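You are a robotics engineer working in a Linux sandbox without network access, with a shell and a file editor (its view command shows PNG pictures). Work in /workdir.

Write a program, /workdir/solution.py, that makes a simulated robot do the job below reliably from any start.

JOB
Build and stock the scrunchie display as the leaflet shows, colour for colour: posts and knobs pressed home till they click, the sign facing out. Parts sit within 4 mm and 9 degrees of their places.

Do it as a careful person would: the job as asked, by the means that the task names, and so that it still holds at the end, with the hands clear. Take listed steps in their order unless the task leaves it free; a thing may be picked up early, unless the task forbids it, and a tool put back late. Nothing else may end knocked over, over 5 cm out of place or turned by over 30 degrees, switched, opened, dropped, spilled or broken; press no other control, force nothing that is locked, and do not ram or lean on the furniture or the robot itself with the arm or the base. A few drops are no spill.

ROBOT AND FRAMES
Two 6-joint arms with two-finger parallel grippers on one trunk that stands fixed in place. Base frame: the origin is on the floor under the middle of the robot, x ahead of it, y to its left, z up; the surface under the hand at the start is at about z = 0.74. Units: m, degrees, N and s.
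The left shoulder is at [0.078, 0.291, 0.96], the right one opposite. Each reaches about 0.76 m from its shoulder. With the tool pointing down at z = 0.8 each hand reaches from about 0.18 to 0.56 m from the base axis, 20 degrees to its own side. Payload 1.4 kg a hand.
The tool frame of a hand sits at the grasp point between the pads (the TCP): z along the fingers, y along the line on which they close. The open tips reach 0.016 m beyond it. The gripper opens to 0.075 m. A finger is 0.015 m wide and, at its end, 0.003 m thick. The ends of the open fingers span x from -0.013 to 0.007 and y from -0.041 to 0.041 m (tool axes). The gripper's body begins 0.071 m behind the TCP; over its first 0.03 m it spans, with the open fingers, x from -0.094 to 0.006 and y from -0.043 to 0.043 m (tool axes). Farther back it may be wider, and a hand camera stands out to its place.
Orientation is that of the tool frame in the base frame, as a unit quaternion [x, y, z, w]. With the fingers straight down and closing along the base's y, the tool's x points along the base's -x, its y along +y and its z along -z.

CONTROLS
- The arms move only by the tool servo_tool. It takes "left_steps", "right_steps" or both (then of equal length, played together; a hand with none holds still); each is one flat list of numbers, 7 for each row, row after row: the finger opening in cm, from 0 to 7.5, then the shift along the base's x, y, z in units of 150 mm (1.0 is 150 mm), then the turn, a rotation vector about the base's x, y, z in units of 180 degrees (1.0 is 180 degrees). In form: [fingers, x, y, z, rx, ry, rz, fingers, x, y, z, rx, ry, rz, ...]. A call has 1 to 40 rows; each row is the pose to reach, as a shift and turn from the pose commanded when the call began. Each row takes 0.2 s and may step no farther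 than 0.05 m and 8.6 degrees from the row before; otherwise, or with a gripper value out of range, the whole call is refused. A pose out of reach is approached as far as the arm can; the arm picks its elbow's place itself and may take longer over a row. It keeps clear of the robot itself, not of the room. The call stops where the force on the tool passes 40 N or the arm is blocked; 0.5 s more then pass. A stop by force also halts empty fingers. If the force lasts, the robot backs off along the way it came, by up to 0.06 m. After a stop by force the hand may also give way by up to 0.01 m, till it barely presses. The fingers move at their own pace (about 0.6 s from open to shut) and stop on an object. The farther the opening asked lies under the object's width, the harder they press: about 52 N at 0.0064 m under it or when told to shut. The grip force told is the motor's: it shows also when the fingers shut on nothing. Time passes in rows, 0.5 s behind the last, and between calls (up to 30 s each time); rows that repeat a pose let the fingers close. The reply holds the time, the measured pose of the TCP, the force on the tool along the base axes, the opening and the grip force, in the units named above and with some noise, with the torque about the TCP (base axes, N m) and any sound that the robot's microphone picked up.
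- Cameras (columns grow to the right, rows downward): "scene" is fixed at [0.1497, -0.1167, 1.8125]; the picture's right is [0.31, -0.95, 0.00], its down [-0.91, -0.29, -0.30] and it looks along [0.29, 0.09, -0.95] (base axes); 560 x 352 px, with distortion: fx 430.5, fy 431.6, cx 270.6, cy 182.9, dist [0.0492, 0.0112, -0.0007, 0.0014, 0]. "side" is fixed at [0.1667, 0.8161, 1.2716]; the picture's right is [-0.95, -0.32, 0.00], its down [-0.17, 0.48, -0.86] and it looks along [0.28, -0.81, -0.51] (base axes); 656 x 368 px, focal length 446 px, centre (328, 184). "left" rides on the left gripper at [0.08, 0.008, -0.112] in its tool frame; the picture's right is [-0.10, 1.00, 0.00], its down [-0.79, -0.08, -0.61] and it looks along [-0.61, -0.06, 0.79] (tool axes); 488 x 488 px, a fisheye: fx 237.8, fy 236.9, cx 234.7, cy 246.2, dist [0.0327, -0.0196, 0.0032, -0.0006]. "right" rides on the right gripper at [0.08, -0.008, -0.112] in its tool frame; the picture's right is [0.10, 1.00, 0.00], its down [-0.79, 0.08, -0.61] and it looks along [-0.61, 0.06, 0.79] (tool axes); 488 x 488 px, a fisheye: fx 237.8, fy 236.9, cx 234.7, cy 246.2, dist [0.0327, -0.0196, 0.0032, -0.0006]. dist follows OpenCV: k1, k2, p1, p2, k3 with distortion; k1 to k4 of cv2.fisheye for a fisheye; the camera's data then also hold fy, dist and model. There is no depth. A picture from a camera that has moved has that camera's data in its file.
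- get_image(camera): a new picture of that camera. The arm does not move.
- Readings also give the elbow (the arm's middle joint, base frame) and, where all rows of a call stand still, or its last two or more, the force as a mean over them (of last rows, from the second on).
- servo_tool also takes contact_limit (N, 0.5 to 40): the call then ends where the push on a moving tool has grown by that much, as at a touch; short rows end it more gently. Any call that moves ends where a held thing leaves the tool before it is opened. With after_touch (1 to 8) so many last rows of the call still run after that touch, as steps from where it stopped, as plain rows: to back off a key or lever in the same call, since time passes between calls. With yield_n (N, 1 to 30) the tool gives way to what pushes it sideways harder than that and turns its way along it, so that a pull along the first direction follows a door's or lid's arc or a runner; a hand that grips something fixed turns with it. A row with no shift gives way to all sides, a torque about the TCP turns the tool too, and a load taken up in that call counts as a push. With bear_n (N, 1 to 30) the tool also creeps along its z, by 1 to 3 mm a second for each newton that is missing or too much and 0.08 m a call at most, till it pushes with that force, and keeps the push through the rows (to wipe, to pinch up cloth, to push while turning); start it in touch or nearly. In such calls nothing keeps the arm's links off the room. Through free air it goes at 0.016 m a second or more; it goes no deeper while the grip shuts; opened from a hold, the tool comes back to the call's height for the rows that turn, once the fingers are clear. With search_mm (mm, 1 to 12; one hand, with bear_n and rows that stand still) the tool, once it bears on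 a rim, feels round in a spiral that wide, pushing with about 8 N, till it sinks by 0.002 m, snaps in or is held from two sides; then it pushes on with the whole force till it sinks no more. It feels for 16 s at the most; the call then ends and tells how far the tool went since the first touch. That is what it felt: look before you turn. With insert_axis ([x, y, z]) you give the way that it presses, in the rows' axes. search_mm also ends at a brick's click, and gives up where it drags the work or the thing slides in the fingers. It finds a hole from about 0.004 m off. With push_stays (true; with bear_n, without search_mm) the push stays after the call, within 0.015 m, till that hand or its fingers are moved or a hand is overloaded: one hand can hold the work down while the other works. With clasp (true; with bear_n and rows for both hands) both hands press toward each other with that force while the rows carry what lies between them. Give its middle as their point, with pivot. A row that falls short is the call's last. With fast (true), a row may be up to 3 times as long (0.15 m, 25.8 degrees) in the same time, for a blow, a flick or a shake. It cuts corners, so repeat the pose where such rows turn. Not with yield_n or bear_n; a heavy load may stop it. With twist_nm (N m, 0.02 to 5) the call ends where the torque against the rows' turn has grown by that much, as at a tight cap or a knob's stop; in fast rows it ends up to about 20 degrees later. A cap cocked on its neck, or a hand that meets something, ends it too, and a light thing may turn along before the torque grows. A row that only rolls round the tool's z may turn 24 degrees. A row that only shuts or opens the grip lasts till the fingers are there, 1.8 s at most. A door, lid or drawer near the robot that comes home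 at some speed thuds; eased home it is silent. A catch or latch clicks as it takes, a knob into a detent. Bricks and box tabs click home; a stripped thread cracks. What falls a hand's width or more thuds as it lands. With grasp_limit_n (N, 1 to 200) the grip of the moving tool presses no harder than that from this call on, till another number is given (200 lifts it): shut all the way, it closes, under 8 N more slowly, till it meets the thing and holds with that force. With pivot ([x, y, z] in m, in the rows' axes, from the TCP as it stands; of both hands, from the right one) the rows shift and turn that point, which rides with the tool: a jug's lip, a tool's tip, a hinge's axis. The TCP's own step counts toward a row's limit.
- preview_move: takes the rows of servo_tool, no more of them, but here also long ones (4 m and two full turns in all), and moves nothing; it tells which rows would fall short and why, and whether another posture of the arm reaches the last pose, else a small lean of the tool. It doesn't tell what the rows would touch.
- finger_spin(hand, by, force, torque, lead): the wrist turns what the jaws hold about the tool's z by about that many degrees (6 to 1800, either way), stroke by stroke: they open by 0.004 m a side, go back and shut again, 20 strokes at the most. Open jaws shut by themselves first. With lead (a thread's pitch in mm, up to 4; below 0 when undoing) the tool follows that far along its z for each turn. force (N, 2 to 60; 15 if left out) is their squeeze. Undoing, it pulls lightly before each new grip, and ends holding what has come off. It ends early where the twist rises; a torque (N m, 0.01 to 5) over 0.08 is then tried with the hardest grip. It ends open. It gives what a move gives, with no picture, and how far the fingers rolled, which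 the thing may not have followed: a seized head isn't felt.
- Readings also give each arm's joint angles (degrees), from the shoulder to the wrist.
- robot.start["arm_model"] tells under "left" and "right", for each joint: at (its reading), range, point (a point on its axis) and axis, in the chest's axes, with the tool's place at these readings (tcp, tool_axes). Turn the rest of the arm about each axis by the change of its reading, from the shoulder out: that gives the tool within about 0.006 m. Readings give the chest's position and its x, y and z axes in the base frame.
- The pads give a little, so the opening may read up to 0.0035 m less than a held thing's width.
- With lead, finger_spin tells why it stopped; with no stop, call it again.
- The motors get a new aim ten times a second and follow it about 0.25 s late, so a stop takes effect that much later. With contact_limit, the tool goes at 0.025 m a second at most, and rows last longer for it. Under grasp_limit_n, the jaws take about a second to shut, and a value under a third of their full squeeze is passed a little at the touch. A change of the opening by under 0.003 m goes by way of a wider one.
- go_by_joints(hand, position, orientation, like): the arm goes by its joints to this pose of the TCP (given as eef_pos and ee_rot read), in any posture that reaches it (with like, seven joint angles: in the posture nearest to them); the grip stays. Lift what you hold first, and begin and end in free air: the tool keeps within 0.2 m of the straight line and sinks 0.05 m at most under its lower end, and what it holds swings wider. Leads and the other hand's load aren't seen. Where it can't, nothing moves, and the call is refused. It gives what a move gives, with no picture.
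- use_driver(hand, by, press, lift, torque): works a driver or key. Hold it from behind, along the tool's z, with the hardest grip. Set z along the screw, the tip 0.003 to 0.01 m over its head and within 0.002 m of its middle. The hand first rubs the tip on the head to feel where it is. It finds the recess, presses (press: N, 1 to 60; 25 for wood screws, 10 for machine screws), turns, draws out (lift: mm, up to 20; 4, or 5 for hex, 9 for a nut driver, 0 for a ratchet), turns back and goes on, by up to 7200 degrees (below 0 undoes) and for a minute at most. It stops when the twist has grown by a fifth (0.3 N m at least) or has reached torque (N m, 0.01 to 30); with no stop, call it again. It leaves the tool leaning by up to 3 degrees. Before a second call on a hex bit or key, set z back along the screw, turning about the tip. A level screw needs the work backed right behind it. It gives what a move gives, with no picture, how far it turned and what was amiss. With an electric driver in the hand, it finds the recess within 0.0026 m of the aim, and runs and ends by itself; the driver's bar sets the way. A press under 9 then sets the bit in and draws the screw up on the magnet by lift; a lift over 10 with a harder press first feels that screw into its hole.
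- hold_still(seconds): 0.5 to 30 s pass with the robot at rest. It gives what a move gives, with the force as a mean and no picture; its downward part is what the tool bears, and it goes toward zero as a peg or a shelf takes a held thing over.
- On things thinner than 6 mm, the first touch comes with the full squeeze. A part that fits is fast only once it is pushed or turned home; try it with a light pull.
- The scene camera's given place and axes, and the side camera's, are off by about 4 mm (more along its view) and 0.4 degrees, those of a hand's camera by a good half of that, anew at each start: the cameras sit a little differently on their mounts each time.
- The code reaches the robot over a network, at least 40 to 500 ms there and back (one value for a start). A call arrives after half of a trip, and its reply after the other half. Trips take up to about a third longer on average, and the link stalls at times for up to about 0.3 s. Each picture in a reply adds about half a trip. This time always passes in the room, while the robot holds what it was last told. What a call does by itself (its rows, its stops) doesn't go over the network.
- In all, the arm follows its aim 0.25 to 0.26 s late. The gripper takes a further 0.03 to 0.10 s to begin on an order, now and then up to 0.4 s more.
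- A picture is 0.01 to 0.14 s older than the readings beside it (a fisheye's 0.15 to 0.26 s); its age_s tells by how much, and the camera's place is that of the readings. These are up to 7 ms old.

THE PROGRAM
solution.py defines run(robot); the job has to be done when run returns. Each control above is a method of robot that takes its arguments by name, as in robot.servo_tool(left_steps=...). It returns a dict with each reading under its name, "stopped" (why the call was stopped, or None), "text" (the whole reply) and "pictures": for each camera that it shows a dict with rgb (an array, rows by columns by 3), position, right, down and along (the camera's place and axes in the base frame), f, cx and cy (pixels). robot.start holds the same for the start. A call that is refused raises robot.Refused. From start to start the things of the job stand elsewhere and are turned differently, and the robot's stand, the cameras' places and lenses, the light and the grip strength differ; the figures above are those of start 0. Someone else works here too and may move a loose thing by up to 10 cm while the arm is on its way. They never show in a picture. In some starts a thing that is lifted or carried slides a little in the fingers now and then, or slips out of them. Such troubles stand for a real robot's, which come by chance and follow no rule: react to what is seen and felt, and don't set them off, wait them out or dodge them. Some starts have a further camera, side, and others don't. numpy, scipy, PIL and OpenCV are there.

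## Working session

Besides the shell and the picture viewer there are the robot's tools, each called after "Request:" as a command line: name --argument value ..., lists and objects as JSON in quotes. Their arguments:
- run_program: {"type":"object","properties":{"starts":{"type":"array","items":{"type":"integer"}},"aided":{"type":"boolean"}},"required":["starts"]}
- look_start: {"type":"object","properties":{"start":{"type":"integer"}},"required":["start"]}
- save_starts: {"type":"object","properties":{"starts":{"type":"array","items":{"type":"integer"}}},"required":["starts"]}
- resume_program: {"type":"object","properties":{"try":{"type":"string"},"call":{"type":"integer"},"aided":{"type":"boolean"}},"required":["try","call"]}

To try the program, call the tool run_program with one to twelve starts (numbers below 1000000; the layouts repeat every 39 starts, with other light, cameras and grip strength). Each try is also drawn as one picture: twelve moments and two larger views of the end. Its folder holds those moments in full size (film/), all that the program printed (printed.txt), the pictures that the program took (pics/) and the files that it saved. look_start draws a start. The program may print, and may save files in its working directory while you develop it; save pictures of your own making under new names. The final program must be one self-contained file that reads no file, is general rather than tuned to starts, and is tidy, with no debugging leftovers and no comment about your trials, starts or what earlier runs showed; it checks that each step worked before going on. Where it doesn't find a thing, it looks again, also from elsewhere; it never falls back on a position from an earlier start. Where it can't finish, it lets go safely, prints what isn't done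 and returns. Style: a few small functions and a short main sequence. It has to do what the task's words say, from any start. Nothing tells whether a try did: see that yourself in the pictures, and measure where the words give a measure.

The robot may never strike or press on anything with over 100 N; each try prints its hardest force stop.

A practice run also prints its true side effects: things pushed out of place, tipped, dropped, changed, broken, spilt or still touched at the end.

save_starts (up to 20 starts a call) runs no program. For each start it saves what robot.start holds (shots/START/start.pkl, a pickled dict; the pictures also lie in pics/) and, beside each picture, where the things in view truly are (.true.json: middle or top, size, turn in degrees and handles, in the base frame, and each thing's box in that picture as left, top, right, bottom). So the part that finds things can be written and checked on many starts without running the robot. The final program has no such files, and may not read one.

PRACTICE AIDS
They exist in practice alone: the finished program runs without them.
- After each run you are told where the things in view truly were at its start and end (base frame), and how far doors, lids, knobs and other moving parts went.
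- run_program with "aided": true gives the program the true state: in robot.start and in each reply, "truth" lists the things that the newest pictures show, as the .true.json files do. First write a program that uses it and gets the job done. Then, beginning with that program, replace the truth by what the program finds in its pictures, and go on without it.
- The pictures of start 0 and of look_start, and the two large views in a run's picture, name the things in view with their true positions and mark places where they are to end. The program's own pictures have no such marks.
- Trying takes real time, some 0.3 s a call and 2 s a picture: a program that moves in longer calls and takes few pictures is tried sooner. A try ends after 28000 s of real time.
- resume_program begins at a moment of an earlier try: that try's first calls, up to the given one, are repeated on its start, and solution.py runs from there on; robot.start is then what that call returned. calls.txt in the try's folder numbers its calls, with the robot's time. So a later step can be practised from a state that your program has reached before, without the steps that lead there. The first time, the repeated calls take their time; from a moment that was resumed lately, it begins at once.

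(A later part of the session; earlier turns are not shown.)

```bash
cd /workdir; sed -n 1180,1720p dev/lib.py; cat dev/harness.py
```

```text
            known.remove(thing)
        off = np.linalg.norm((world.where(thing)[:3, 3] - point)[:2])
        if not same or sure > thing.sure / 2 and off > (0.006 if thing is certain and kind == "ring" else 0.012):
            world.put(thing, resting_pose(world, kind, point), spread(0.004, 0.001))
            thing.maybe_lying = kind == "knob"
        if sure > thing.sure:
            thing.sure, thing.label = sure, label
    for thing in known:
        middle = world.where(thing)[:3, 3]
        in_view = view.at(view.shows * view.on_table, middle + spokes(12) * (thing.half[0] + 0.014)).min() > 0.99
        gone = in_view and view.at(view.bare, middle + spokes(12) * thing.half[0] * 0.65).mean() > 0.5
        if thing is not certain and (gone or not still_needed(world, thing.kind, thing.label)):
            world.remove(thing)


def picture_from(world, name):
    world.call("hold_still", seconds=0.5)
    return world.call("get_image", camera=name)["pictures"][name]


def look(world, arm, *things):
    """Takes a picture with the hand's camera and refines the estimates of the arm and of these things."""
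    picture = picture_from(world, arm.name)
    world.belief.restart((arm.name, "wobble"), spread(0.0008, 0.0008, 0.2, 0.2))
    if world.all("plinth"):
        world.match(arm.name, picture, [None, *map(world.one, ("mat", "plinth", "rack"))])
    if things:
        world.match(arm.name, picture, things)
    return picture


def look_from(world, arm, tool, *things):
    make_room(world, arm)
    travel(world, arm, tool)
    if arm.grip < WIDEST:
        set_grip(world, arm, WIDEST)
    return look(world, arm, *things)


def overview(world):
    for arm in world.arms.values():
        park(world, arm)
    return picture_from(world, "scene")


def views(world):
    """Pictures of the table: from above first and then, while more are asked for, from each hand."""
    yield "scene", overview(world)
    for arm in world.arms.values():
        for x, y in ((0.3, 0.05), (0.5, 0.1), (0.55, 0.38), (0.3, 0.35)):
            yield arm.name, look_from(world, arm, vantage(world, arm, np.array([x, y * arm.side, MAT_Z]), 0.93))
        park(world, arm)


def find_fixtures(world):
    """Finds the mat, the plinth, the rack and what stands beside the mat."""
    for thing in list(world.things):
        world.remove(thing)
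    mat = world.add("mat", pose([0.6, 0, MAT_Z - MAT_HALF[2]]), spread(0))
    for name, picture in views(world):
        mat_fit, frame = find_mat(PlanView(world, name, picture, MAT_Z, **NEAR_HALF))
        if mat_fit > 0.7:
            world.put(mat, shifted(frame, -MAT_HALF * Z), spread(0.01, 0, 1.5))
            plinth_fit, frame = find_plinth(PlanView(world, name, picture, PLINTH_Z, **NEAR_HALF))
            if plinth_fit > 0.4:
                break
    else:
        raise Setback("the mat and the plinth are not to be seen")
    world.match(name, picture, [mat, world.add("plinth", shifted(frame, -PLINTH_HALF * Z), spread(0.01, 0, 3))])
    rack = world.add("rack", world.where(mat) @ RACK_ON_MAT, spread(0.005, 0, 1))
    world.add("sign", SIGN_BY_RACK, spread(0.001, 0.0005, 0.5, 0.5), parent=rack)
    world.add("holder", shifted(SIGN_BY_RACK, (SIGN_SUNK - SIGN_HALF - HOLDER_HALF) * Z), spread(0), parent=rack)
    for frame, half in find_clutter(PlanView(world, name, picture, TABLE_Z + 0.01)):
        world.add("clutter", frame, spread(0), half=half)
    notice(world, name, picture)


def survey(world):
    """Looks over the table from above for things that have been moved."""
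    picture, plinth = overview(world), world.one("plinth")
    fit, frame = find_plinth(PlanView(world, "scene", picture, PLINTH_Z, **NEAR_HALF))
    frame, known = shifted(frame, -PLINTH_HALF * Z), world.where(plinth)
    if fit > 0.4 and apart(frame, known) > 0.015:
        world.put(plinth, frame @ pose(rotation=turn(Z, 180 * (frame[:3, 0] @ known[:3, 0] < 0))), spread(0.01, 0, 3))
        world.match("scene", picture, [plinth])
        world.belief.loosen(plinth, spread(0.002, 0, 1))
    notice(world, "scene", picture)


def viewpoints(world, arm, point, heights, swing=0):
    """Tool poses at these heights from which the hand's camera has a point in the middle of its picture, and how
    awkward each is. The wish is to be swung aside by swing from the direction in which the arm reaches for it."""
    heading = np.degrees(np.arctan2(*(point - arm_base(arm.side))[1::-1]))
    heights, swings, tilts = lattice(heights, range(-150, 151, 10), range(0, 41, 10)).reshape(-1, 3).T
    rotations = tool_rotation(heading + swings, tilts)
    sight = rotations @ unit(np.array([-0.3, 0, 1]))
    tools = pose(point - sight * ((point[2] - heights) / sight[:, 2])[:, None], rotations)
    joints, spare = arm.joints_for(tools)
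    room = gaps(world, arm, joints, WIDEST).min(1)
    cramped = np.maximum(12 - spare, 0) + 1000 * np.maximum(0.035 - room, 0) + 100 * ((spare < 4) | (room < 0.012))
    return tools, cramped + 25 * behind_stand(point - RING_R * X, tools @ arm.mount) + abs(swings - swing) / 6 + tilts / 15


def vantage(world, arm, point, height, swing=0):
    tools, awkward = viewpoints(world, arm, point, height + np.array([0, 0.04, 0.08]), swing)
    return tools[np.argmin(awkward + 100 * tools[:, 2, 3])]


def face_view(world, arm, sign):
    """A tool pose from which the hand's camera sees as much as it can of one of the sign's faces."""
    frame = world.where(sign)
    tools, awkward = viewpoints(world, arm, frame[:3, 3], (0.84, 0.87, 0.9, 0.93, 0.96))
    eyes = (tools @ arm.mount)[:, :3, 3]
    rays = np.linspace(place(frame, lattice((-1, -0.5, 0.5, 1), [0], (0, 1)).reshape(-1, 1, 3) * SIGN_HALF), eyes, 30)[2:]
    free = np.all([distance_to(rays, *shape) > 0 for *shape, _ in solids(world)], (0, 1))
    sight = eyes - frame[:3, 3]
    shown = free.mean(0) * np.minimum(abs(unit(sight) @ frame[:3, 1]), 0.6)
    return tools[np.argmin(awkward - 100 * shown + 40 * np.linalg.norm(sight, axis=1))]


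def find_hole(picture, camera, centre):
    """How much darker than the base round it a fallen knob's hole shows at best, and the knob's yaw and tip for that."""
    yaws, tips = lattice(np.arange(0, 360, 5), np.arange(80, 181, 8)).reshape(-1, 2).T
    frames = pose(centre, turn(Z, yaws) @ turn(Y, tips))
    base = np.vstack([spokes(12) * 0.002, spokes(12) * 0.0068]) - KNOB_HALF * Z
    light = sample(tints_of(picture), project(picture, camera, place(frames, base)))[..., 2]
    depth = np.sort(light[:, 12:], 1)[:, :3].mean(1) - light[:, :12].mean(1)
    depth *= frames[:, :3, 2] @ unit(centre - camera[:3, 3]) > 0.35
    return depth.max(), yaws[depth.argmax()], tips[depth.argmax()]


def look_round(world, knob):
    """Looks at a knob from all sides: if its hole shows, it has fallen over."""
    arm, finds = world.arms["left" if world.where(knob)[1, 3] > 0 else "right"], []
    for swing in (-110, -40, 40, 110):
        world.belief.loosen(knob, spread(0.003, 0.0005))
        picture = look_from(world, arm, vantage(world, arm, world.where(knob)[:3, 3], 0.81, swing), knob)
        finds.append(find_hole(picture, arm.camera(), world.where(knob)[:3, 3]))
    (depth, yaw, tip), knob.maybe_lying = max(finds), False
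    if depth > 0.48:
        back = TURN_BACK[min(TURN_BACK, key=lambda rest: abs(rest - tip))]
        world.put(knob, pose(world.where(knob)[:3, 3], turn(Z, yaw) @ turn(Y, back)), spread(0.001, 0.001))


def tell_posts(world, arm, picture):
    """For each seat of the rack and each length of post: how far up the seat's post has the colour of its foot."""
    rack, camera, heights = world.where(world.one("rack")), arm.camera(), np.arange(0.005, 0.09, 0.001)
    across = unit(np.cross(Z, place(inverse(rack), camera[:3, 3])))
    shafts = lattice(RACK_SEATS, [0], heights + RACK_HALF[2])[:, :, None] + np.outer([-0.0055, 0, 0.0055], across)
    pixels = project(picture, camera, place(rack, shafts)).reshape(len(RACK_SEATS), -1, 2)
    tints = sample(tints_of(picture), pixels).reshape(shafts.shape)
    shows = sample(world.hidden(arm.name, picture), pixels, 1).reshape(shafts.shape[:-1]) == 0
    foot = np.median(tints[:, heights < 0.04], 1, keepdims=True)
    wood = np.mean((ramp(np.linalg.norm((tints - foot) / [0.1, 0.04, 0.3], axis=-1), 2, 1) - 0.5) * shows, -1)
    return np.stack([wood[:, heights < length - TENON - PEG].sum(1) for length in POST_LENGTH.values()], 1)


def get_bearings(world):
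    """Each hand looks at the mat, the plinth and the rack, to learn where it truly is and which post stands where."""
    mat, plinth, rack = (world.where(world.one(kind)) for kind in ("mat", "plinth", "rack"))
    votes = 0
    for arm in world.arms.values():
        for point, height, swing in ((place(mat, [-0.13, 0.17 * arm.side, 0]), 0.96, 0), (plinth[:3, 3], 0.94, 30 * arm.side),
                                     (plinth[:3, 3], 0.92, -30 * arm.side), (rack[:3, 3] + 0.07 * Z, 0.93, 25 * arm.side)):
            picture = look_from(world, arm, vantage(world, arm, point, height, swing))
        votes = votes + tell_posts(world, arm, picture)
        park(world, arm)
    order = max(permutations(range(3)), key=lambda order: votes[range(3), order].sum())
    for x, k in zip(RACK_SEATS, order):
        world.add("post", pose([x, 0, RACK_HALF[2]]), spread(0.001, 0.0005, 0, 0.5), list(POST_LENGTH)[k], world.one("rack"))
    survey(world)


# ---------------------------------------------------------------- the job

STACKS = {"short": ("pink", "green"), "tall": ("green", "cream", "pink", "gold"), "medium": ("gold", "green", "cream")}


def steps():
    """The leaflet's steps in order: the kind of part, its label, the post it belongs to and its seat on the plinth."""
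    def on(post, height):
        return pose([HOLE_X[post], HOLE_Y, PLINTH_HALF[2] + height])

    yield from (("post", post, post, on(post, 0)) for post in STACKS)
    yield from (("ring", stack[layer], post, on(post, (2 * layer + 1) * RING_HALF))
                for layer in range(4) for post, stack in STACKS.items() if layer < len(stack))
    yield from (("knob", None, post, on(post, POST_LENGTH[post] - TENON - PEG + KNOB_HALF)) for post in STACKS)
    yield "sign", None, None, pose([0, SLOT_Y, PLINTH_HALF[2] + SIGN_HALF[2] - SIGN_SUNK])


GRIPPED = np.r_[0.0008, 0.0006, 0.0008, np.radians([0.7, 0.7, 0.7])]
STANDING = np.r_[0.004, 0.001, 0.005, np.radians([1, 4, 0.5])]
SEEN = 0.55
# Where the passes of a nose that feels for its place begin (mm): how far short of it, seen from the camera, and how far aside.
PASSES = [(4, 0), (4, -1.6), (4, 1.6), (6.5, 0), (1, 0), (5, -3), (5, 3), (3, -0.8), (3, 0.8)]


def entry(kind, post, seat):
    """How far above its seat a part is just clear of what it goes into or over."""
    if kind == "ring":
        return PLINTH_HALF[2] + POST_LENGTH[post] - TENON + RING_HALF - seat[2, 3]
    return {"post": TENON, "knob": PEG, "sign": SIGN_SUNK}[kind]


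def grips(arm, part):
    """Whether the fingers are as far apart as the part is wide."""
    return abs(arm.opening - WIDTH[part.kind]) < 0.003 + 0.07 * WIDTH[part.kind]


def still_held(world, arm):
    """A part that is gone from the fingers has to be found anew."""
    if world.load(arm) and not grips(arm, world.load(arm)):
        world.remove(world.load(arm))
    return world.load(arm) is not None


def look_at_load(world, arm):
    """Makes sure that the part is still held, and sees how it lies in the fingers. That it has slid down in them,
    or a ring has swung, is believed where this explains the picture clearly better."""
    if not still_held(world, arm):
        raise Setback("the part has slipped out of the fingers")
    picture, part, belief, fits = look(world, arm), world.load(arm), world.belief, []
    slid = np.vstack([np.diag(GRIPPED), np.r_[0.005 * arm.tool()[2, :3], 0, 0, 0], np.r_[0, 0, 0, 0.09 * Y * (part.kind == "ring")]])
    before = belief.mean, belief.covariance
    for sd, doubt in ((GRIPPED / 2, 0), (slid, 0.06)):
        belief.mean, belief.covariance = (array.copy() for array in before)
        belief.loosen(part, sd)
        world.match(arm.name, picture, [part])
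        fits.append((part.support - doubt, belief.mean, belief.covariance))
    part.support, belief.mean, belief.covariance = max(fits, key=lambda fit: fit[0])


def look_at_sign(world, arm, sd):
    """Looks at the face of the standing sign, which may be off by sd in its own axes."""
    sign = world.one("sign")
    world.belief.loosen(sign, np.diag(sd) @ np.kron(np.eye(2), world.own_pose(sign)[:3, :3].T))
    look_from(world, arm, face_view(world, arm, sign), sign)


def take(world, move):
    """Looks closely at a part, grips it and lifts it."""
    part, arm = move.thing, move.arm

    def aim(height):
        return shifted(world.where(part) @ move.turn @ move.hold, height * Z)

    make_room(world, arm)
    if part.kind == "sign":
        look_at_sign(world, arm, np.r_[0.008, np.zeros(5)])
    planned, arm.grip = world.where(part), OPENING[part.kind]
    world.grasps_tried.append(aim(0))
    blind = behind_stand(part.corners(planned), aim(0.022) @ arm.mount).mean() > 0.4
    travel(world, arm, vantage(world, arm, planned[:3, 3], 0.85) if blind else aim(HOVER))
    world.belief.loosen(part, spread(0.001 if part.parent else 0.003))
    picture = look(world, arm, part)
    notice(world, arm.name, picture, part if part.support > SEEN else None, centre=planned[:2, 3], half=(0.14, 0.14))
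    if part not in world.things or apart(world.where(part), planned) > 0.015 or \
            gaps(world, arm, arm.joints_for(aim(0)[None])[0], OPENING[part.kind]).min() < -0.004:
        raise Setback(f"things have moved about the {part.kind}")
    if blind:
        travel(world, arm, aim(HOVER))
    glide(world, arm, aim(0.022))
    look(world, arm, *[part] * (not blind))
    if part.support < SEEN - 0.1:
        if part in loose_parts(world):
            world.remove(part)
        raise Setback(f"the {part.kind} is not where it was")
    glide(world, arm, aim(0.018), aim(0), step=0.005)
    arrive(world, arm, aim(0))
    set_grip(world, arm, 0, grasp_limit_n=SQUEEZE[part.kind])
    if not grips(arm, part):
        raise Setback(f"the fingers have missed the {part.kind}")
    frame = inverse(arm.tool()) @ world.where(part) @ move.turn
    frame[1, 3] = 0
    world.put(part, frame, GRIPPED, arm)
    glide(world, arm, shifted(arm.tool(), 0.035 * Z), step=0.007)
    if part.kind == "sign":
        set_grip(world, arm, 0, grasp_limit_n=45)
    look_at_load(world, arm)


def bring(world, arm, goal, rise):
    """Carries the held part to just over rise above its goal (a function).
    Returns a function that gives the tool's pose for each height of the part, and the height at which to let go."""
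    part = world.load(arm)
    tools, costs = put_options(world, arm, part, goal(), rise + 0.02, inverse(world.own_pose(part))[None])
    if not np.isfinite(costs.min()):
        raise Setback(f"the hand cannot get the {part.kind} to its place")
    spin = inverse(goal()) @ tools[costs.argmin(), 0] @ world.own_pose(part)
< truncated lines 290-328 >
...oad(world, arm)
            away = unit((nose(arm.tool()) - arm.camera())[:3, 3] * [1, 1, 0])
            miss = twist_between(shifted(nose(aim(ready)), aside * np.cross(Z, away) - short * away), nose(arm.tool()))
            if np.linalg.norm(miss * [1, 1, 0.2, 0.02, 0.02, 0]) < 0.0008:
                break
            target = nudged(nose(target), -0.7 * miss) @ inverse(nose(pose()))
        feel_forward(world, arm, target, nose(pose())[:3, 3], away)
        rim = max(rim, left_to_go()[2])
        for force in (17, 28):
            if left_to_go()[2] > rim - 0.0033 or np.linalg.norm(left_to_go()[:2]) > 0.008:
                misses += 1
                break
            bear_down(world, arm, left_to_go()[2], force)
            if world.clicked:
                return
    raise Setback(f"the {part.kind} does not go in")


def touch_down(world, arm, tool):
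    """Stands the held part on the surface that it should meet at this tool pose, and so learns how far it sticks out."""
    part = world.load(arm)
    glide(world, arm, shifted(tool, 0.006 * Z), shifted(tool, -(0.011 if part.kind == "sign" else 0.002) * Z), step=0.004)
    play(world, arm, [arm.joints])
    if part.kind == "sign":
        part.frame = shifted(part.frame, ((tool - arm.tool())[2, 3] - 0.001) * tool[2, :3])


def slot_in(world, arm, aim, rise):
    """Feels for the slot with a corner of the tipped sign, draws that corner to the slot's end and lowers the rest.
    Where the slot is not found, the sign is stood in front of it, to be gripped anew."""
    sign = world.load(arm)
    corner = low_corner(inverse(world.own_pose(sign))[None])[0]

    def tool(along, across, height, tip):
        own = world.own_pose(sign) @ corner
        return aim(0) @ own @ pose([along, across, height], turn(Y, tip)) @ inverse(own)

    def corner_place():
        return (inverse(aim(0) @ world.own_pose(sign) @ corner) @ world.where(sign) @ corner)[:3, 3]

    front = -0.01 * corner[1, 1]
    touch_down(world, arm, tool(0, front, rise, 0))
    glide(world, arm, tool(0, front, rise + 0.008, 0), tool(-0.007, 0, rise + 0.006, SIGN_TIP), step=0.008)
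    look_at_load(world, arm)
    target = forward(arm.side, arm.joints_for(tool(-0.007, 0, rise - 0.006, SIGN_TIP))[0])[0]
    for next_across in np.array([0, 0, 1, -1, 0, 1, -1, 2, -2, 2, -2, 3, -3, 3, -3, 4, -4, 5, -5, 0]) * 0.0005:
        come_down(world, arm, target, 0.015)
        _, across, height = corner_place()
        if height < rise - 0.0042:
            return glide(world, arm, tool(-0.006, across, 0.003, SIGN_TIP), tool(0.006, across, 0.003, SIGN_TIP),
                         tool(0.005, across, 0, 0), tool(0.002, across, -0.004, 0), step=0.002)
        target = shifted(target, 0.8 * (next_across - across) * (world.where(sign) @ corner)[:3, 1] * [1, 1, 0])
    glide(world, arm, tool(0, 0, rise + 0.008, SIGN_TIP))
    touch_down(world, arm, tool(0, front, rise, 0))


def let_go(world, arm, frame, parent, rise):
    """Opens the fingers, draws the hand back and sees that the part has stayed in its place."""
    part, own, leeway = world.load(arm), inverse(world.where(parent)) @ frame, 0.005 if parent else 0.01
    world.put(part, inverse(world.where(parent)) @ world.where(part), spread(0), parent)
    set_grip(world, arm, min(WIDEST, arm.opening + 0.012))
    if parent and part.kind in ("post", "knob"):
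        arm.command = arm.read_tool  # the push ended by a stop, and only the freed hand shows where that left it
    glide(world, arm, shifted(arm.tool(), rise * Z))
    if part.kind == "sign":
        look_at_sign(world, arm, STANDING)
        raised = np.max((part.corners(world.own_pose(part)) - part.corners(own))[:, 2])
        stuck = parent is not None and raised > 0.003
        world.put(part, shifted(world.own_pose(part), (stuck * SIGN_SUNK - raised) * Z), spread(0.001, 0, 0.5), parent)
        if stuck or part.support < 0.4:
            world.put(part, world.where(part), spread(0.001, 0, 0.5))
            raise Setback("the sign is not down in its place")
        return
    for swing in (None, 30, -30):
        if swing:
            travel(world, arm, vantage(world, arm, frame[:3, 3], 0.91, swing))
        world.put(part, own, spread(leeway / 4, 0.0008, 1, 1), parent)
        look(world, arm, part)
        if part.support > SEEN and apart(world.own_pose(part), own) < leeway:
            return
    world.remove(part)
    raise Setback(f"the {part.kind} has not stayed in its place")


def set_down(world, arm, spot):
    aim, _ = bring(world, arm, lambda: spot, 0.005)
    touch_down(world, arm, aim(0))
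    let_go(world, arm, spot, None, 0.04)


def put_aside(world, arm):
    """Sets the held part down on the mat, wherever that is easiest."""
    part = world.load(arm)
    spots = [pose(spot, rotation) for spot in free_spots(world, part, np.array([0.38, 0.15 * arm.side, MAT_Z]))
             for rotation in ways_to_rest(part, pose())]
    hold = inverse(world.own_pose(part))[None]
    part.maybe_lying = part.kind == "knob"
    set_down(world, arm, min(spots, key=lambda spot: put_options(world, arm, part, spot, 0.025, hold)[1].min()))


def search(world, kind, label):
    """The parts of this sort that are still to be fitted; where none is known, the cameras look for one."""
    pictures = views(world)
    while not (parts := [part for part in world.all(kind, label) if not part.fitted]):
        view = next(pictures, None)
        if not view:
            raise Setback(f"no such {kind} is to be seen")
        notice(world, *view)
    return sorted(parts, key=lambda part: -part.sure)[:still_needed(world, kind, label)]


def fetch(world, kind, label, goal, rise):
    """Gets a part into a hand that can bring it to its goal, by way of stops on the mat where these are needed."""
    for _ in range(8):
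        parts = search(world, kind, label)
        for knob in [part for part in parts if part.maybe_lying]:
            look_round(world, knob)
        fallen = [part for part in parts if tip_of(part, world.where(part))]
        if fallen:
            spot = free_spots(world, fallen[0], world.where(fallen[0])[:3, 3] * [0, 0.5, 1] + 0.38 * X)[0]
            move = plan_move(world, fallen[:1], pose(spot), 0.025)
        else:
            move = plan_move(world, parts, goal, rise + 0.02)
        if not np.isfinite(move.cost):
            break
        take(world, move)
        if move.goal is goal:
            return move.arm
        set_down(world, move.arm, move.goal)
        move.thing.maybe_lying = bool(fallen)
    raise Setback(f"the {kind} is out of reach")


def fit(world, kind, label, post, seat):
    """One step of the leaflet."""
    plinth, rise = world.one("plinth"), entry(kind, post, seat)

    def goal():
        return world.where(plinth) @ seat

    arm = next((arm for arm in world.arms.values() if world.load(arm)), None) or fetch(world, kind, label, goal(), rise)
    aim, release = bring(world, arm, goal, rise)
    if plinth.support < 0.3:
        raise Setback("the plinth is not where it was")
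    if kind == "ring":
        thread(world, arm, aim, rise, release)
    else:
        (slot_in if kind == "sign" else push_in)(world, arm, aim, rise)
        world.belief.loosen(plinth, spread(0.0003, 0, 0.1))
    let_go(world, arm, goal(), plinth, max(rise + 0.012 - release, 0.04))


def lift_hands(world):
    for arm in world.arms.values():
        if not parked(arm):
            stay(world, arm, 3)
            if not still_held(world, arm):
                set_grip(world, arm, min(WIDEST, arm.opening + 0.012))
            lift_clear(world, arm)


def recover(world):
    """Lifts the hands clear, looks over the table again and frees the hands of what they can pick up again."""
    lift_hands(world)
    if world.all("rack"):
        survey(world)
    for arm in world.arms.values():
        if world.load(arm) and world.load(arm).kind != "post":
            put_aside(world, arm)


def attempt(world, action, *arguments):
    """Whether the action worked, at once or after a few setbacks."""
    world.grasps_tried.clear()
    for failures in range(6):
        try:
            if failures:
                recover(world)
            action(world, *arguments)
            return True
        except (Setback, world.robot.Refused) as reason:
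            print("Setback:", reason)
    return False


def prepare(world):
    find_fixtures(world)
    get_bearings(world)


def withdraw(world):
    """Leaves on the mat what is still held, and takes both hands out of the way."""
    for arm in world.arms.values():
        if world.load(arm):
            put_aside(world, arm)
        park(world, arm)


def run(robot):
    world, undone = World(robot), list(steps())
    if attempt(world, prepare):
        while undone and attempt(world, fit, *undone[0]):
            undone.pop(0)
    attempt(world, withdraw)
    for kind, label, post, _ in undone:
        print("Not done:", *filter(None, (label, kind)), *(["for the", post, "post"] if kind in ("ring", "knob") else []))
"""dev wrappers: log calls, snapshots and overlays"""
import re, pickle, time, os, sys, cv2, traceback, functools, numpy as np
import lib, dbg
from lib import *
np.set_printoptions(precision=4,suppress=True,linewidth=200)
S={'n':0,'truth':None,'t0':time.time(),'w':None}
def log(*a):
    with open('trace.txt','a') as f: print(f"{S['n']:3d}",*a,file=f)
class Spy:
    def __init__(s,robot): s.r=robot; s.start=robot.start; s.Refused=robot.Refused; S['truth']=robot.start.get('truth')
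    def __getattr__(s,n):
        def f(**k):
            o=getattr(s.r,n)(**k); S['n']+=1
            if o.get('truth'): S['truth']=o['truth']
            if n=='servo_tool':
                h='left' if 'left_steps' in k else 'right'; opt={a:b for a,b in k.items() if 'steps' not in a and a!='insert_axis'}
                if o.get('stopped') or 'heard' in o or opt: log('  servo',h,opt,'stopped',str(o.get('stopped'))[-75:-40],'heard',o.get('heard'),'w',o[h+'_width'],'F',o[h+'_ft_force'],[v for a,v in o.items() if 'went' in a])
                extra=[l for l in o['text'].split('\n') if not re.match(r'(time|left_|right_|chest|truth|heard|left joints|right joints)',l)]
                if extra and len(extra[0])>3 and not o.get('stopped'): log('   text',str(extra)[:300])
            return o
        return f
def near(w,t):
    T=S['truth']
    if not T or t.kind not in PARTS+('plinth',): return ''
    f=t.solid(w.where(t))[0]; key={'ring':'scrunchie','post':str(t.label)+' post','knob':'knob','sign':'sign','plinth':'plinth'}[t.kind]
    c=[x for x in T if key in x['name']]
    if not c: return ''
    x=min(c,key=lambda x:np.linalg.norm(x['centre']-f[:3,3]))
    d=f[:3,3]-x['centre']
    if np.linalg.norm(d)>0.05: return ''
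    return f"err {np.round(d*1000,1)} tilt {x['tilt']:.0f}/{np.degrees(np.arccos(min(1,f[2,2]))):.0f}"
_match=World.match
def match(w,name,pic,things):
    S['w']=w; probe=sys._getframe(1).f_code.co_name.startswith(('tell_','votes_'))
    if not probe:
        r,w.robot=w.robot,None; os.makedirs('snap',exist_ok=True); k=S['k']=S.get('k',0)+1
        if S.get('snapn')!=S['n']: S['snapn']=S['n']; pickle.dump((w,name,pic,S['truth']),open(f'snap/{S["n"]:03d}_{name}.pkl','wb'))
        w.robot=r; before={t:w.where(t) for t in things if t}; tool=w.arms[name].tool() if name in HANDS else None
    _match(w,name,pic,things)
    if probe: return
    if S.get('ovn')!=S['n']: S['ovn']=S['n']; S['ov']=[]
    S['ov']+=[t for t in things if t not in S['ov']]; os.makedirs('ov',exist_ok=True)
    cv2.imwrite(f'ov/{S["n"]:03d}_{name}.jpg',dbg.overlay(w,name,pic,[t for t in S['ov'] if t is None or t in w.things])[:,:,::-1])
    log('   ',name,dbg.fmt(twist_between(tool,w.arms[name].tool())) if tool is not None and None in things else '',*[f"{t.kind[:3]} {t.support:.2f}/{t.in_view:.1f} "+(dbg.fmt(twist_between(before[t],w.where(t)))+' '+near(w,t) if t.kind in PARTS else '') for t in things if t])
def traced(name,show):
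    f=getattr(lib,name)
    @functools.wraps(f)
    def g(*a,**k):
        o=f(*a,**k); log(name,show(o,*a,**k)); return o
    setattr(lib,name,g)
class Stop(BaseException): pass
def go(robot,main=None,limit=2):
    World.match=match
    traced('plan_move',lambda m,w,parts,goal,rise:f"{m.thing.kind} {m.thing.label} at {w.where(m.thing)[:3,3].round(3)} cost {m.cost:.1f} {m.arm.name} tilt {np.degrees(np.arctan2(-m.hold[2,0],-m.hold[2,2])):.0f} {'direct' if m.goal is goal else 'relay'}")
    traced('sightings',lambda o,*a:[f"{l or k} {s:.2f} {p[0]:.3f},{p[1]:.3f}" for s,p,k,l in o])
    def nose_log(o,w,arm,*a):
        L=sys._getframe(2).f_locals
        if 'corner_place' in L: return f"{1000*L['corner_place']().round(4)}"
        if 'nose' not in L or 'misses' not in L: return ''
        return f"{1000*(L['nose'](arm.tool())-L['nose'](L['aim'](L['rise'])))[:3,3].round(4)} rot {np.degrees(twist_between(L['aim'](0),arm.tool())[3:]).round(1)} pass {L.get('misses')}"
    traced('come_down',nose_log); traced('bear_down',nose_log); traced('feel_forward',nose_log)
    _glide=lib.glide
    def glide(w,arm,*a,**k):
        o=_glide(w,arm,*a,**k); L=sys._getframe(1).f_locals
        if sys._getframe(1).f_code.co_name=='slot_in': log('  slot',dbg.fmt(twist_between(pose(),inverse(L['aim'](0)@w.own_pose(L['sign']))@w.where(L['sign']))),'F',o[arm.name+'_ft_force'],'lag',(1000*(arm.command-arm.read_tool)[:3,3]).round(1))
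        return o
    lib.glide=glide
    _play=lib.play
    def play(w,arm,path,**k):
        o=_play(w,arm,path,**k); F=sys._getframe(1); who=F.f_code.co_name
        if who=='glide': who=sys._getframe(3).f_code.co_name
        m=(arm.read_tool-forward(arm.side,np.array(path[-1]))[0])[:3,3]*1000
        if S.get('all') or np.linalg.norm(m)>6 and who in ('travel','take','arrive'): log('  MISS',who,m.round(),'j',arm.joints.round(),'dj',(arm.joints-path[-1]).round(1),'F',o[arm.name+'_ft_force'])
        return o
    lib.play=play
    traced('tell_posts',lambda o,*a:o.round(0).tolist())
    def pr(*a):
        log('PRINT',*a); print(S['n'],*a); S['bad']=S.get('bad',0)+('Setback' in a[0])
        if S['bad']>=limit: raise Stop()
    lib.print=pr
    try: (main or lib.run)(Spy(robot))
    except Stop: pass
    except Exception: traceback.print_exc(file=sys.stdout)
    print('calls',S['n'],'real',round(time.time()-S['t0']))
def restore(robot,run,call):
    import glob
    w,name,pic,S['truth']=pickle.load(open(glob.glob(f'/workdir/runs/{run}/snap/{call:03d}_*.pkl')[0],'rb')); w.robot=robot; w.clicked=False; S['n']=call
    if name in HANDS: w.match(name,pic,[None,w.one('mat'),w.one('plinth'),w.one('rack')])
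    return w,name,pic

def resume(robot,run,call,first,last=99,limit=2):
    """go on with the job from step number first"""
    def main(r):
        w,name,pic=restore(r,run,call)
        for step in list(lib.steps())[first:last]: lib.attempt(w,lib.fit,*step)
        lib.overview(w)
    go(robot,main,limit)
```

```bash
cd /workdir; sed -n 1466,1522p dev/lib.py
```

```text
    if not np.isfinite(costs.min()):
        raise Setback(f"the hand cannot get the {part.kind} to its place")
    spin = inverse(goal()) @ tools[costs.argmin(), 0] @ world.own_pose(part)

    def aim(height):
        return shifted(goal() @ pose(rotation=spin[:3, :3]) @ inverse(world.own_pose(part)), height * Z)

    travel(world, arm, aim(rise + 0.022))
    look_at_load(world, arm)
    return aim, spin[2, 3]


def thread(world, arm, aim, rise, release):
    """Lowers a ring over its post. One that has missed the post is pushed out of its pose in the fingers."""
    glide(world, arm, aim(rise + 0.006), step=0.008)
    look_at_load(world, arm)
    arrive(world, arm, aim(rise + 0.004), 0.002)
    glide(world, arm, aim(release + 0.002), step=0.006)
    arrive(world, arm, aim(release + 0.001), tries=1)
    look_at_load(world, arm)
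    if world.load(arm).support < 0.45:
        raise Setback("the ring has missed its post")


def push_in(world, arm, aim, rise):
    """Sets the nose of a post or knob down just short of its place, feels forward till it sinks in and presses it till
    it clicks. Pressing on the rim would turn the part in the fingers."""
    part, ready, rim, misses, world.clicked = world.load(arm), rise + 0.005, rise, 0, False
    target = forward(arm.side, arm.joints_for(aim(ready))[0])[0]

    def nose(tool):
        return tool @ world.own_pose(part) @ pose(-NOSE[part.kind] * Z)

    def left_to_go():
        return (nose(arm.tool()) - nose(aim(0)))[:3, 3]

    for _ in PASSES:
        short, aside = np.array(PASSES[misses]) / 1000
        for tries in range(3):
            come_down(world, arm, target, 0.01)
            if tries == 0:
                look_at_load(world, arm)
            away = unit((nose(arm.tool()) - arm.camera())[:3, 3] * [1, 1, 0])
            miss = twist_between(shifted(nose(aim(ready)), aside * np.cross(Z, away) - short * away), nose(arm.tool()))
            if np.linalg.norm(miss * [1, 1, 0.2, 0.02, 0.02, 0]) < 0.0008:
                break
            target = nudged(nose(target), -0.7 * miss) @ inverse(nose(pose()))
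        feel_forward(world, arm, target, nose(pose())[:3, 3], away)
        rim = max(rim, left_to_go()[2])
        for force in (17, 28):
            if left_to_go()[2] > rim - 0.0033 or np.linalg.norm(left_to_go()[:2]) > 0.008:
                misses += 1
                break
            bear_down(world, arm, left_to_go()[2], force)
            if world.clicked:
                return
    raise Setback(f"the {part.kind} does not go in")
```

Request:
run_program --starts '[185,127]'

```text
start 185: the program ran to its end; ended at 1110 s after 623 calls; force stops 0; side effects: none; picture: runs/046_start185/film.png
truly, at the start (base frame, m): display plinth middle [0.497, 0.184, 0.766], turned 179.0 degrees; pink sample scrunchie middle [0.4, 0.399, 0.762], turned 86.0 degrees; green sample scrunchie middle [0.377, -0.093, 0.762], turned -180.0 degrees; green sample scrunchie middle [0.389, 0.027, 0.762], turned -151.0 degrees; cream sample scrunchie middle [0.596, 0.03, 0.762], turned 9.0 degrees; pink sample scrunchie middle [0.712, 0.379, 0.762], turned 29.0 degrees; gold sample scrunchie middle [0.482, -0.07, 0.762], turned 42.0 degrees; gold sample scrunchie middle [0.507, 0.397, 0.762], turned 143.0 degrees; green sample scrunchie middle [0.677, -0.229, 0.762], turned -34.0 degrees; cream sample scrunchie middle [0.517, 0.488, 0.75], turned 39.0 degrees; name sign middle [0.667, -0.045, 0.778], turned -90.0 degrees; short post middle [0.667, 0.12, 0.79], turned -90.0 degrees; post knob middle [0.575, -0.227, 0.764], turned -33.0 degrees; tall post middle [0.667, 0.06, 0.81], turned -90.0 degrees; post knob middle [0.504, -0.174, 0.764], turned -157.0 degrees; medium post middle [0.667, 0.18, 0.8], turned -90.0 degrees
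truly, at the end (base frame, m): display plinth middle [0.497, 0.184, 0.766], turned 179.0 degrees; pink sample scrunchie middle [0.577, 0.166, 0.79], turned 46.0 degrees; green sample scrunchie middle [0.577, 0.166, 0.809], turned -151.0 degrees; green sample scrunchie middle [0.496, 0.167, 0.79], turned -132.0 degrees; cream sample scrunchie middle [0.418, 0.169, 0.829], turned 17.0 degrees; pink sample scrunchie middle [0.498, 0.167, 0.829], turned 13.0 degrees; gold sample scrunchie middle [0.497, 0.167, 0.848], turned 59.0 degrees; gold sample scrunchie middle [0.418, 0.169, 0.79], turned 124.0 degrees; green sample scrunchie middle [0.418, 0.169, 0.809], turned 23.0 degrees; cream sample scrunchie middle [0.498, 0.167, 0.809], turned -31.0 degrees; name sign middle [0.497, 0.221, 0.792], turned 179.0 degrees; short post middle [0.577, 0.167, 0.798], turned -90.0 degrees; post knob middle [0.497, 0.168, 0.877], turned -35.0 degrees; tall post middle [0.497, 0.168, 0.818], turned -91.0 degrees; post knob middle [0.577, 0.167, 0.837], turned -128.0 degrees; medium post middle [0.417, 0.169, 0.808], turned -91.0 degrees
436 Setback: the knob is not where it was
526 Setback: the fingers have missed the sign
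549 Setback: the fingers have missed the sign
calls 623 real 1834

start 127: the program ran to its end; ended at 1434 s after 692 calls; force stops 0; side effects: none; picture: runs/046_start127/film.png
truly, at the start (base frame, m): display plinth middle [0.465, -0.071, 0.766], turned -89.0 degrees; pink sample scrunchie middle [0.651, 0.246, 0.762], turned 108.0 degrees; green sample scrunchie middle [0.61, -0.294, 0.762], turned 71.0 degrees; green sample scrunchie middle [0.343, 0.144, 0.762], turned -153.0 degrees; cream sample scrunchie middle [0.372, -0.446, 0.757], turned -172.0 degrees; pink sample scrunchie middle [0.484, 0.216, 0.762], turned -17.0 degrees; gold sample scrunchie middle [0.462, -0.441, 0.758], turned -5.0 degrees; gold sample scrunchie middle [0.553, 0.303, 0.757], turned -173.0 degrees; green sample scrunchie middle [0.558, -0.417, 0.762], turned -156.0 degrees; cream sample scrunchie middle [0.594, 0.146, 0.762], turned 74.0 degrees; name sign middle [0.611, -0.194, 0.778], turned -89.0 degrees; short post middle [0.609, -0.029, 0.79], turned -89.0 degrees; post knob middle [0.479, -0.315, 0.764], turned -60.0 degrees; tall post middle [0.61, -0.089, 0.81], turned -89.0 degrees; post knob middle [0.367, -0.228, 0.764], turned 50.0 degrees; medium post middle [0.608, 0.031, 0.8], turned -89.0 degrees
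truly, at the end (base frame, m): display plinth middle [0.465, -0.071, 0.766], turned -89.0 degrees; pink sample scrunchie middle [0.482, -0.07, 0.829], turned 78.0 degrees; green sample scrunchie middle [0.482, -0.151, 0.809], turned 42.0 degrees; green sample scrunchie middle [0.481, -0.07, 0.79], turned -163.0 degrees; cream sample scrunchie middle [0.482, -0.071, 0.809], turned -50.0 degrees; pink sample scrunchie middle [0.48, 0.01, 0.79], turned -64.0 degrees; gold sample scrunchie middle [0.482, -0.151, 0.79], turned 84.0 degrees; gold sample scrunchie middle [0.482, -0.07, 0.848], turned 47.0 degrees; green sample scrunchie middle [0.48, 0.008, 0.809], turned -74.0 degrees; cream sample scrunchie middle [0.483, -0.15, 0.829], turned 24.0 degrees; name sign middle [0.427, -0.07, 0.797], turned -89.0 degrees; short post middle [0.48, 0.009, 0.798], turned -49.0 degrees; post knob middle [0.482, -0.151, 0.857], turned -40.0 degrees; tall post middle [0.481, -0.071, 0.818], turned -77.0 degrees; post knob middle [0.481, -0.071, 0.877], turned 80.0 degrees; medium post middle [0.482, -0.151, 0.808], turned -130.0 degrees
128 Setback: the post does not go in
682 Setback: the sign is not down in its place
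688 Setback: the sign is out of reach
690 Setback: the sign is out of reach
692 Setback: the sign is out of reach
calls 692 real 2636
```

```bash
cd /workdir; for r in 046_start127 046_start185; do echo == $r; grep -E "come_down|feel_forward|bear_down|plan_move (post|knob|sign)|PRINT" runs/$r/trace.txt | cut -c1-110 | awk '/come_down/{last=$0;next} {if(last){print last; last=""} print}'; done
```

```text
== 046_start127
 34 plan_move post short at [ 0.611 -0.032  0.772] cost 3.0 right tilt 45 direct
 54 come_down [-2.8 -2.8  4.4] rot [0.  0.1 0.2] pass 0
 55 feel_forward [ -4.9   1.2 -14.1] rot [-1.2  2.1  0.3] pass 0
 56 bear_down [ -2.9   1.1 -16.7] rot [-1.1  1.8  0. ] pass 0
 60 plan_move post tall at [ 0.611 -0.092  0.772] cost 1.7 right tilt 35 direct
 80 come_down [-3.1 -1.7  4.6] rot [-0.1 -0.1  0.1] pass 0
 81 feel_forward [-5.5  0.5 -2.7] rot [-0.9  2.4  0.1] pass 0
 86 come_down [-2.4 -3.8  4.4] rot [-0.  -0.1  0.1] pass 1
 87 feel_forward [-3.1 -2.4 -2.5] rot [-0.8  2.   0. ] pass 1
 92 come_down [-3.6 -1.3  4.3] rot [ 0.1 -0.  -0.2] pass 2
 93 feel_forward [-5.2 -0.4 -2.3] rot [-0.9  2.3 -0.2] pass 2
 97 come_down [-4.9 -3.   5.1] rot [-0.  -0.  -0.1] pass 3
 98 feel_forward [-6.8 -1.9 -2.6] rot [-1.1  2.4 -0.2] pass 3
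103 come_down [-0.4 -0.3  5.7] rot [-0.2 -0.1 -0.1] pass 4
104 feel_forward [-2.4  1.5 -2.8] rot [-1.1  2.4 -0. ] pass 4
109 come_down [-1.6 -4.2  4.9] rot [ 0.1 -0.2  0.1] pass 5
110 feel_forward [-4.9 -2.9 -2.9] rot [-0.7  2.6  0.1] pass 5
115 come_down [-5.1  0.1  6.1] rot [0.3 0.1 0.2] pass 6
116 feel_forward [-7.1 -0.1 -2.9] rot [-1.   2.1 -0.2] pass 6
121 come_down [-2.3 -2.8  5.1] rot [ 0.1  0.1 -0.2] pass 7
122 feel_forward [-4.2 -0.9 -2.9] rot [-1.1  2.5 -0.4] pass 7
127 come_down [-2.4 -1.1  5.8] rot [ 0.  -0.   0.3] pass 8
128 feel_forward [-5.2  0.4 -3. ] rot [-1.1  2.5  0.1] pass 8
128 PRINT Setback: the post does not go in
143 come_down [-3.  -1.6  3.7] rot [0.1 0.2 0.3] pass 0
144 feel_forward [-4.8 -0.3 -3.3] rot [-0.9  2.4  0.1] pass 0
145 bear_down [ 0.8  1.9 -1.9] rot [0.  0.9 0.3] pass 0
150 come_down [-2.4 -3.3  5.4] rot [-0.  -0.1  0.2] pass 1
151 feel_forward [-4.9 -1.5 -3.2] rot [-1.   2.5  0.1] pass 1
156 come_down [-3.6 -1.1  4.4] rot [ 0.1 -0.1  0. ] pass 2
157 feel_forward [-6.4  0.2 -3. ] rot [-0.8  2.6 -0.1] pass 2
162 come_down [-5.  -2.1  4.9] rot [ 0.3 -0.  -0. ] pass 3
163 feel_forward [-8.3 -2.4 -3.4] rot [-1.1  2.6 -0.1] pass 3
168 come_down [-0.7 -0.5  6.7] rot [-0.1 -0.  -0.1] pass 4
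169 feel_forward [-3.9  0.3 -3.8] rot [-1.2  2.6 -0.1] pass 4
170 bear_down [  0.5   2.5 -19.2] rot [-0.8  1.6 -0.2] pass 4
174 plan_move post medium at [0.61  0.028 0.772] cost 2.5 right tilt 45 direct
193 come_down [-3.3 -1.3  3. ] rot [-0.3  0.3  0.3] pass 0
194 feel_forward [ -2.8   1.6 -14.6] rot [-0.7  2.4  0. ] pass 0
195 bear_down [ -0.2   1.  -18.6] rot [-0.7  1.4 -0.1] pass 0
490 plan_move knob None at [ 0.351 -0.113  0.763] cost 3.9 right tilt 15 direct
512 come_down [-2.6 -2.4  5.6] rot [ 0.2 -0.2 -0. ] pass 0
513 feel_forward [-4.2 -0.6 -2.8] rot [-1.4  2.2 -0.1] pass 0
518 come_down [-3.  -4.   2.5] rot [0.  0.2 0.1] pass 1
519 feel_forward [-4.  -2.5 -2.2] rot [-1.4  2.6 -0.2] pass 1
524 come_down [-2.2 -1.9  9.9] rot [ 0.1 -0.3  0. ] pass 2
525 feel_forward [-4.3  0.2 -2.7] rot [-1.3  1.8 -0.1] pass 2
530 come_down [-4.4 -4.9  4.6] rot [-0.1  0.2  0.2] pass 3
531 feel_forward [-4.9 -2.5 -1.9] rot [-1.5  2.1 -0.1] pass 3
536 come_down [-0.4 -1.7  7.8] rot [ 0.  -0.1  0.1] pass 4
537 feel_forward [-2.6  0.2 -2.4] rot [-1.7  2.4 -0.1] pass 4
542 come_down [-0.5 -5.3  5.8] rot [ 0.2 -0.1  0. ] pass 5
543 feel_forward [-2.4 -3.4 -2. ] rot [-1.4  2.4 -0.1] pass 5
548 come_down [-4.2 -1.2  8. ] rot [ 0.3 -0.3 -0.3] pass 6
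549 feel_forward [-7.4 -0.4 -1.8] rot [-1.8  2.3  0.1] pass 6
554 come_down [-1.1 -1.9  5.6] rot [ 0.  -0.1 -0.2] pass 7
555 feel_forward [-2.7 -1.  -1.4] rot [-1.1  2.2 -0.1] pass 7
560 come_down [-3.3 -1.7  2.6] rot [-0.1  0.   0. ] pass 8
561 feel_forward [ -2.7   1.9 -10.4] rot [-1.   2.2  0.2] pass 8
563 bear_down [-2.6  1.2 -9.9] rot [-0.5  1.4  0.3] pass 8
567 plan_move knob None at [ 0.367 -0.231  0.763] cost 3.5 right tilt 15 direct
589 come_down [-2.8 -3.1  2.7] rot [-0.2  0.2  0. ] pass 0
590 feel_forward [-3.5 -0.3 -3.4] rot [-1.2  2.4 -0.1] pass 0
592 bear_down [ -0.7   2.  -11.6] rot [0.1 0.4 0. ] pass 0
596 plan_move knob None at [ 0.479 -0.32   0.763] cost 3.5 right tilt 15 direct
615 come_down [-4.4 -1.2  0.4] rot [0.  0.3 0.1] pass 0
616 feel_forward [-4.   0.5 -1.6] rot [-0.7  2.5 -0. ] pass 0
620 come_down [-3.1 -2.7  5. ] rot [-0.1 -0.1 -0. ] pass 1
621 feel_forward [-3.2 -0.6 -1.8] rot [-0.6  2.5 -0.3] pass 1
626 come_down [-2.8 -0.5  5.8] rot [-0.4  0.1 -0. ] pass 2
627 feel_forward [-4.1  1.2 -1.5] rot [-0.6  2.4  0.1] pass 2
632 come_down [-5.9 -2.5  5.6] rot [ 0.1  0.2 -0.2] pass 3
633 feel_forward [-7.6 -1.5 -1.2] rot [-0.8  2.9 -0.3] pass 3
638 come_down [-2.1  0.4  3.2] rot [-0.2  0.1  0.4] pass 4
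639 feel_forward [-1.   1.7 -9.4] rot [-0.5  2.7 -0.1] pass 4
640 bear_down [-0.9  0.3 -3.9] rot [-0.4  2.4  0.1] pass 4
642 bear_down [ -1.2   1.2 -10.2] rot [-0.5  2.3 -0.2] pass 4
646 plan_move sign None at [ 0.613 -0.197  0.778] cost 8.1 right tilt 20 direct
675 come_down [-7.   0.1 -0.1]
682 PRINT Setback: the sign is not down in its place
688 plan_move sign None at [ 0.429 -0.072  0.797] cost inf left tilt -30 direct
688 PRINT Setback: the sign is out of reach
690 plan_move sign None at [ 0.429 -0.072  0.797] cost inf left tilt -30 direct
690 PRINT Setback: the sign is out of reach
692 plan_move sign None at [ 0.429 -0.072  0.797] cost inf left tilt -30 direct
692 PRINT Setback: the sign is out of reach
== 046_start185
 34 plan_move post short at [0.671 0.115 0.772] cost 2.6 left tilt 45 direct
 55 come_down [-3.4  0.4  4.5] rot [-0.1  0.   0.1] pass 0
 56 feel_forward [ -2.3  -0.2 -18.4] rot [ 0.5  2.8 -0.2] pass 0
 57 bear_down [ -1.1  -0.3 -17.1] rot [ 0.5  2.5 -0.4] pass 0
 61 plan_move post tall at [0.671 0.055 0.772] cost 2.1 left tilt 45 direct
 83 come_down [-3.7  0.9  3.2] rot [ 0.1  0.2 -0.4] pass 0
 84 feel_forward [-1.8  0.9 -2.1] rot [0.4 2.  0.5] pass 0
 89 come_down [-4.1  0.6  4.6] rot [-0.   0.2 -0. ] pass 1
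 90 feel_forward [ -2.6   0.2 -12.4] rot [1.1 2.3 0.6] pass 1
 91 bear_down [ -1.4   0.2 -16.8] rot [0.9 1.7 1.1] pass 1
 95 plan_move post medium at [0.671 0.175 0.772] cost 1.8 left tilt 45 direct
115 come_down [-4.3  1.4  4.5] rot [-0.2  0.1 -0.3] pass 0
116 feel_forward [ -4.4   0.2 -11. ] rot [0.6 2.4 0.2] pass 0
117 bear_down [ -2.7  -0.1 -16.8] rot [0.1 1.6 0.1] pass 0
401 plan_move knob None at [ 0.506 -0.179  0.763] cost 6.6 left tilt 42 direct
423 come_down [-2.5  2.3  4.8] rot [ 0.  -0.2  0.2] pass 0
424 feel_forward [ -3.    0.1 -10.4] rot [0.6 2.5 0.1] pass 0
425 bear_down [-1.7  1.  -9.1] rot [0.3 2.1 0.3] pass 0
429 plan_move knob None at [ 0.575 -0.231  0.764] cost 10.0 right tilt 55 direct
436 PRINT Setback: the knob is not where it was
455 plan_move knob None at [ 0.666 -0.26   0.762] cost 11.5 right tilt 55 direct
476 come_down [-1.6 -3.2  3.8] rot [ 0.1  0.1 -0.2] pass 0
477 feel_forward [ -0.8  -0.5 -12.4] rot [-1.9  1.9 -0.3] pass 0
479 bear_down [ 0.9  0.  -9.8] rot [-1.6  1.5 -0.5] pass 0
483 plan_move knob None at [ 0.51  -0.327  0.75 ] cost 5.6 right tilt 42 direct
505 come_down [-1.6 -3.   2.6] rot [-0.3 -0.1  0. ] pass 0
506 feel_forward [ -2.1  -0.1 -11.1] rot [-2.3  1.8 -0.1] pass 0
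508 bear_down [-1.4  1.  -9.4] rot [-1.5  1.9 -0.4] pass 0
512 plan_move sign None at [ 0.671 -0.05   0.778] cost 29.4 right tilt 50 relay
526 PRINT Setback: the fingers have missed the sign
533 plan_move sign None at [ 0.67  -0.051  0.779] cost 32.2 right tilt 60 relay
549 PRINT Setback: the fingers have missed the sign
556 plan_move sign None at [ 0.672 -0.05   0.779] cost 32.3 right tilt 40 relay
587 plan_move sign None at [0.405 0.03  0.774] cost 5.7 left tilt 20 direct
```

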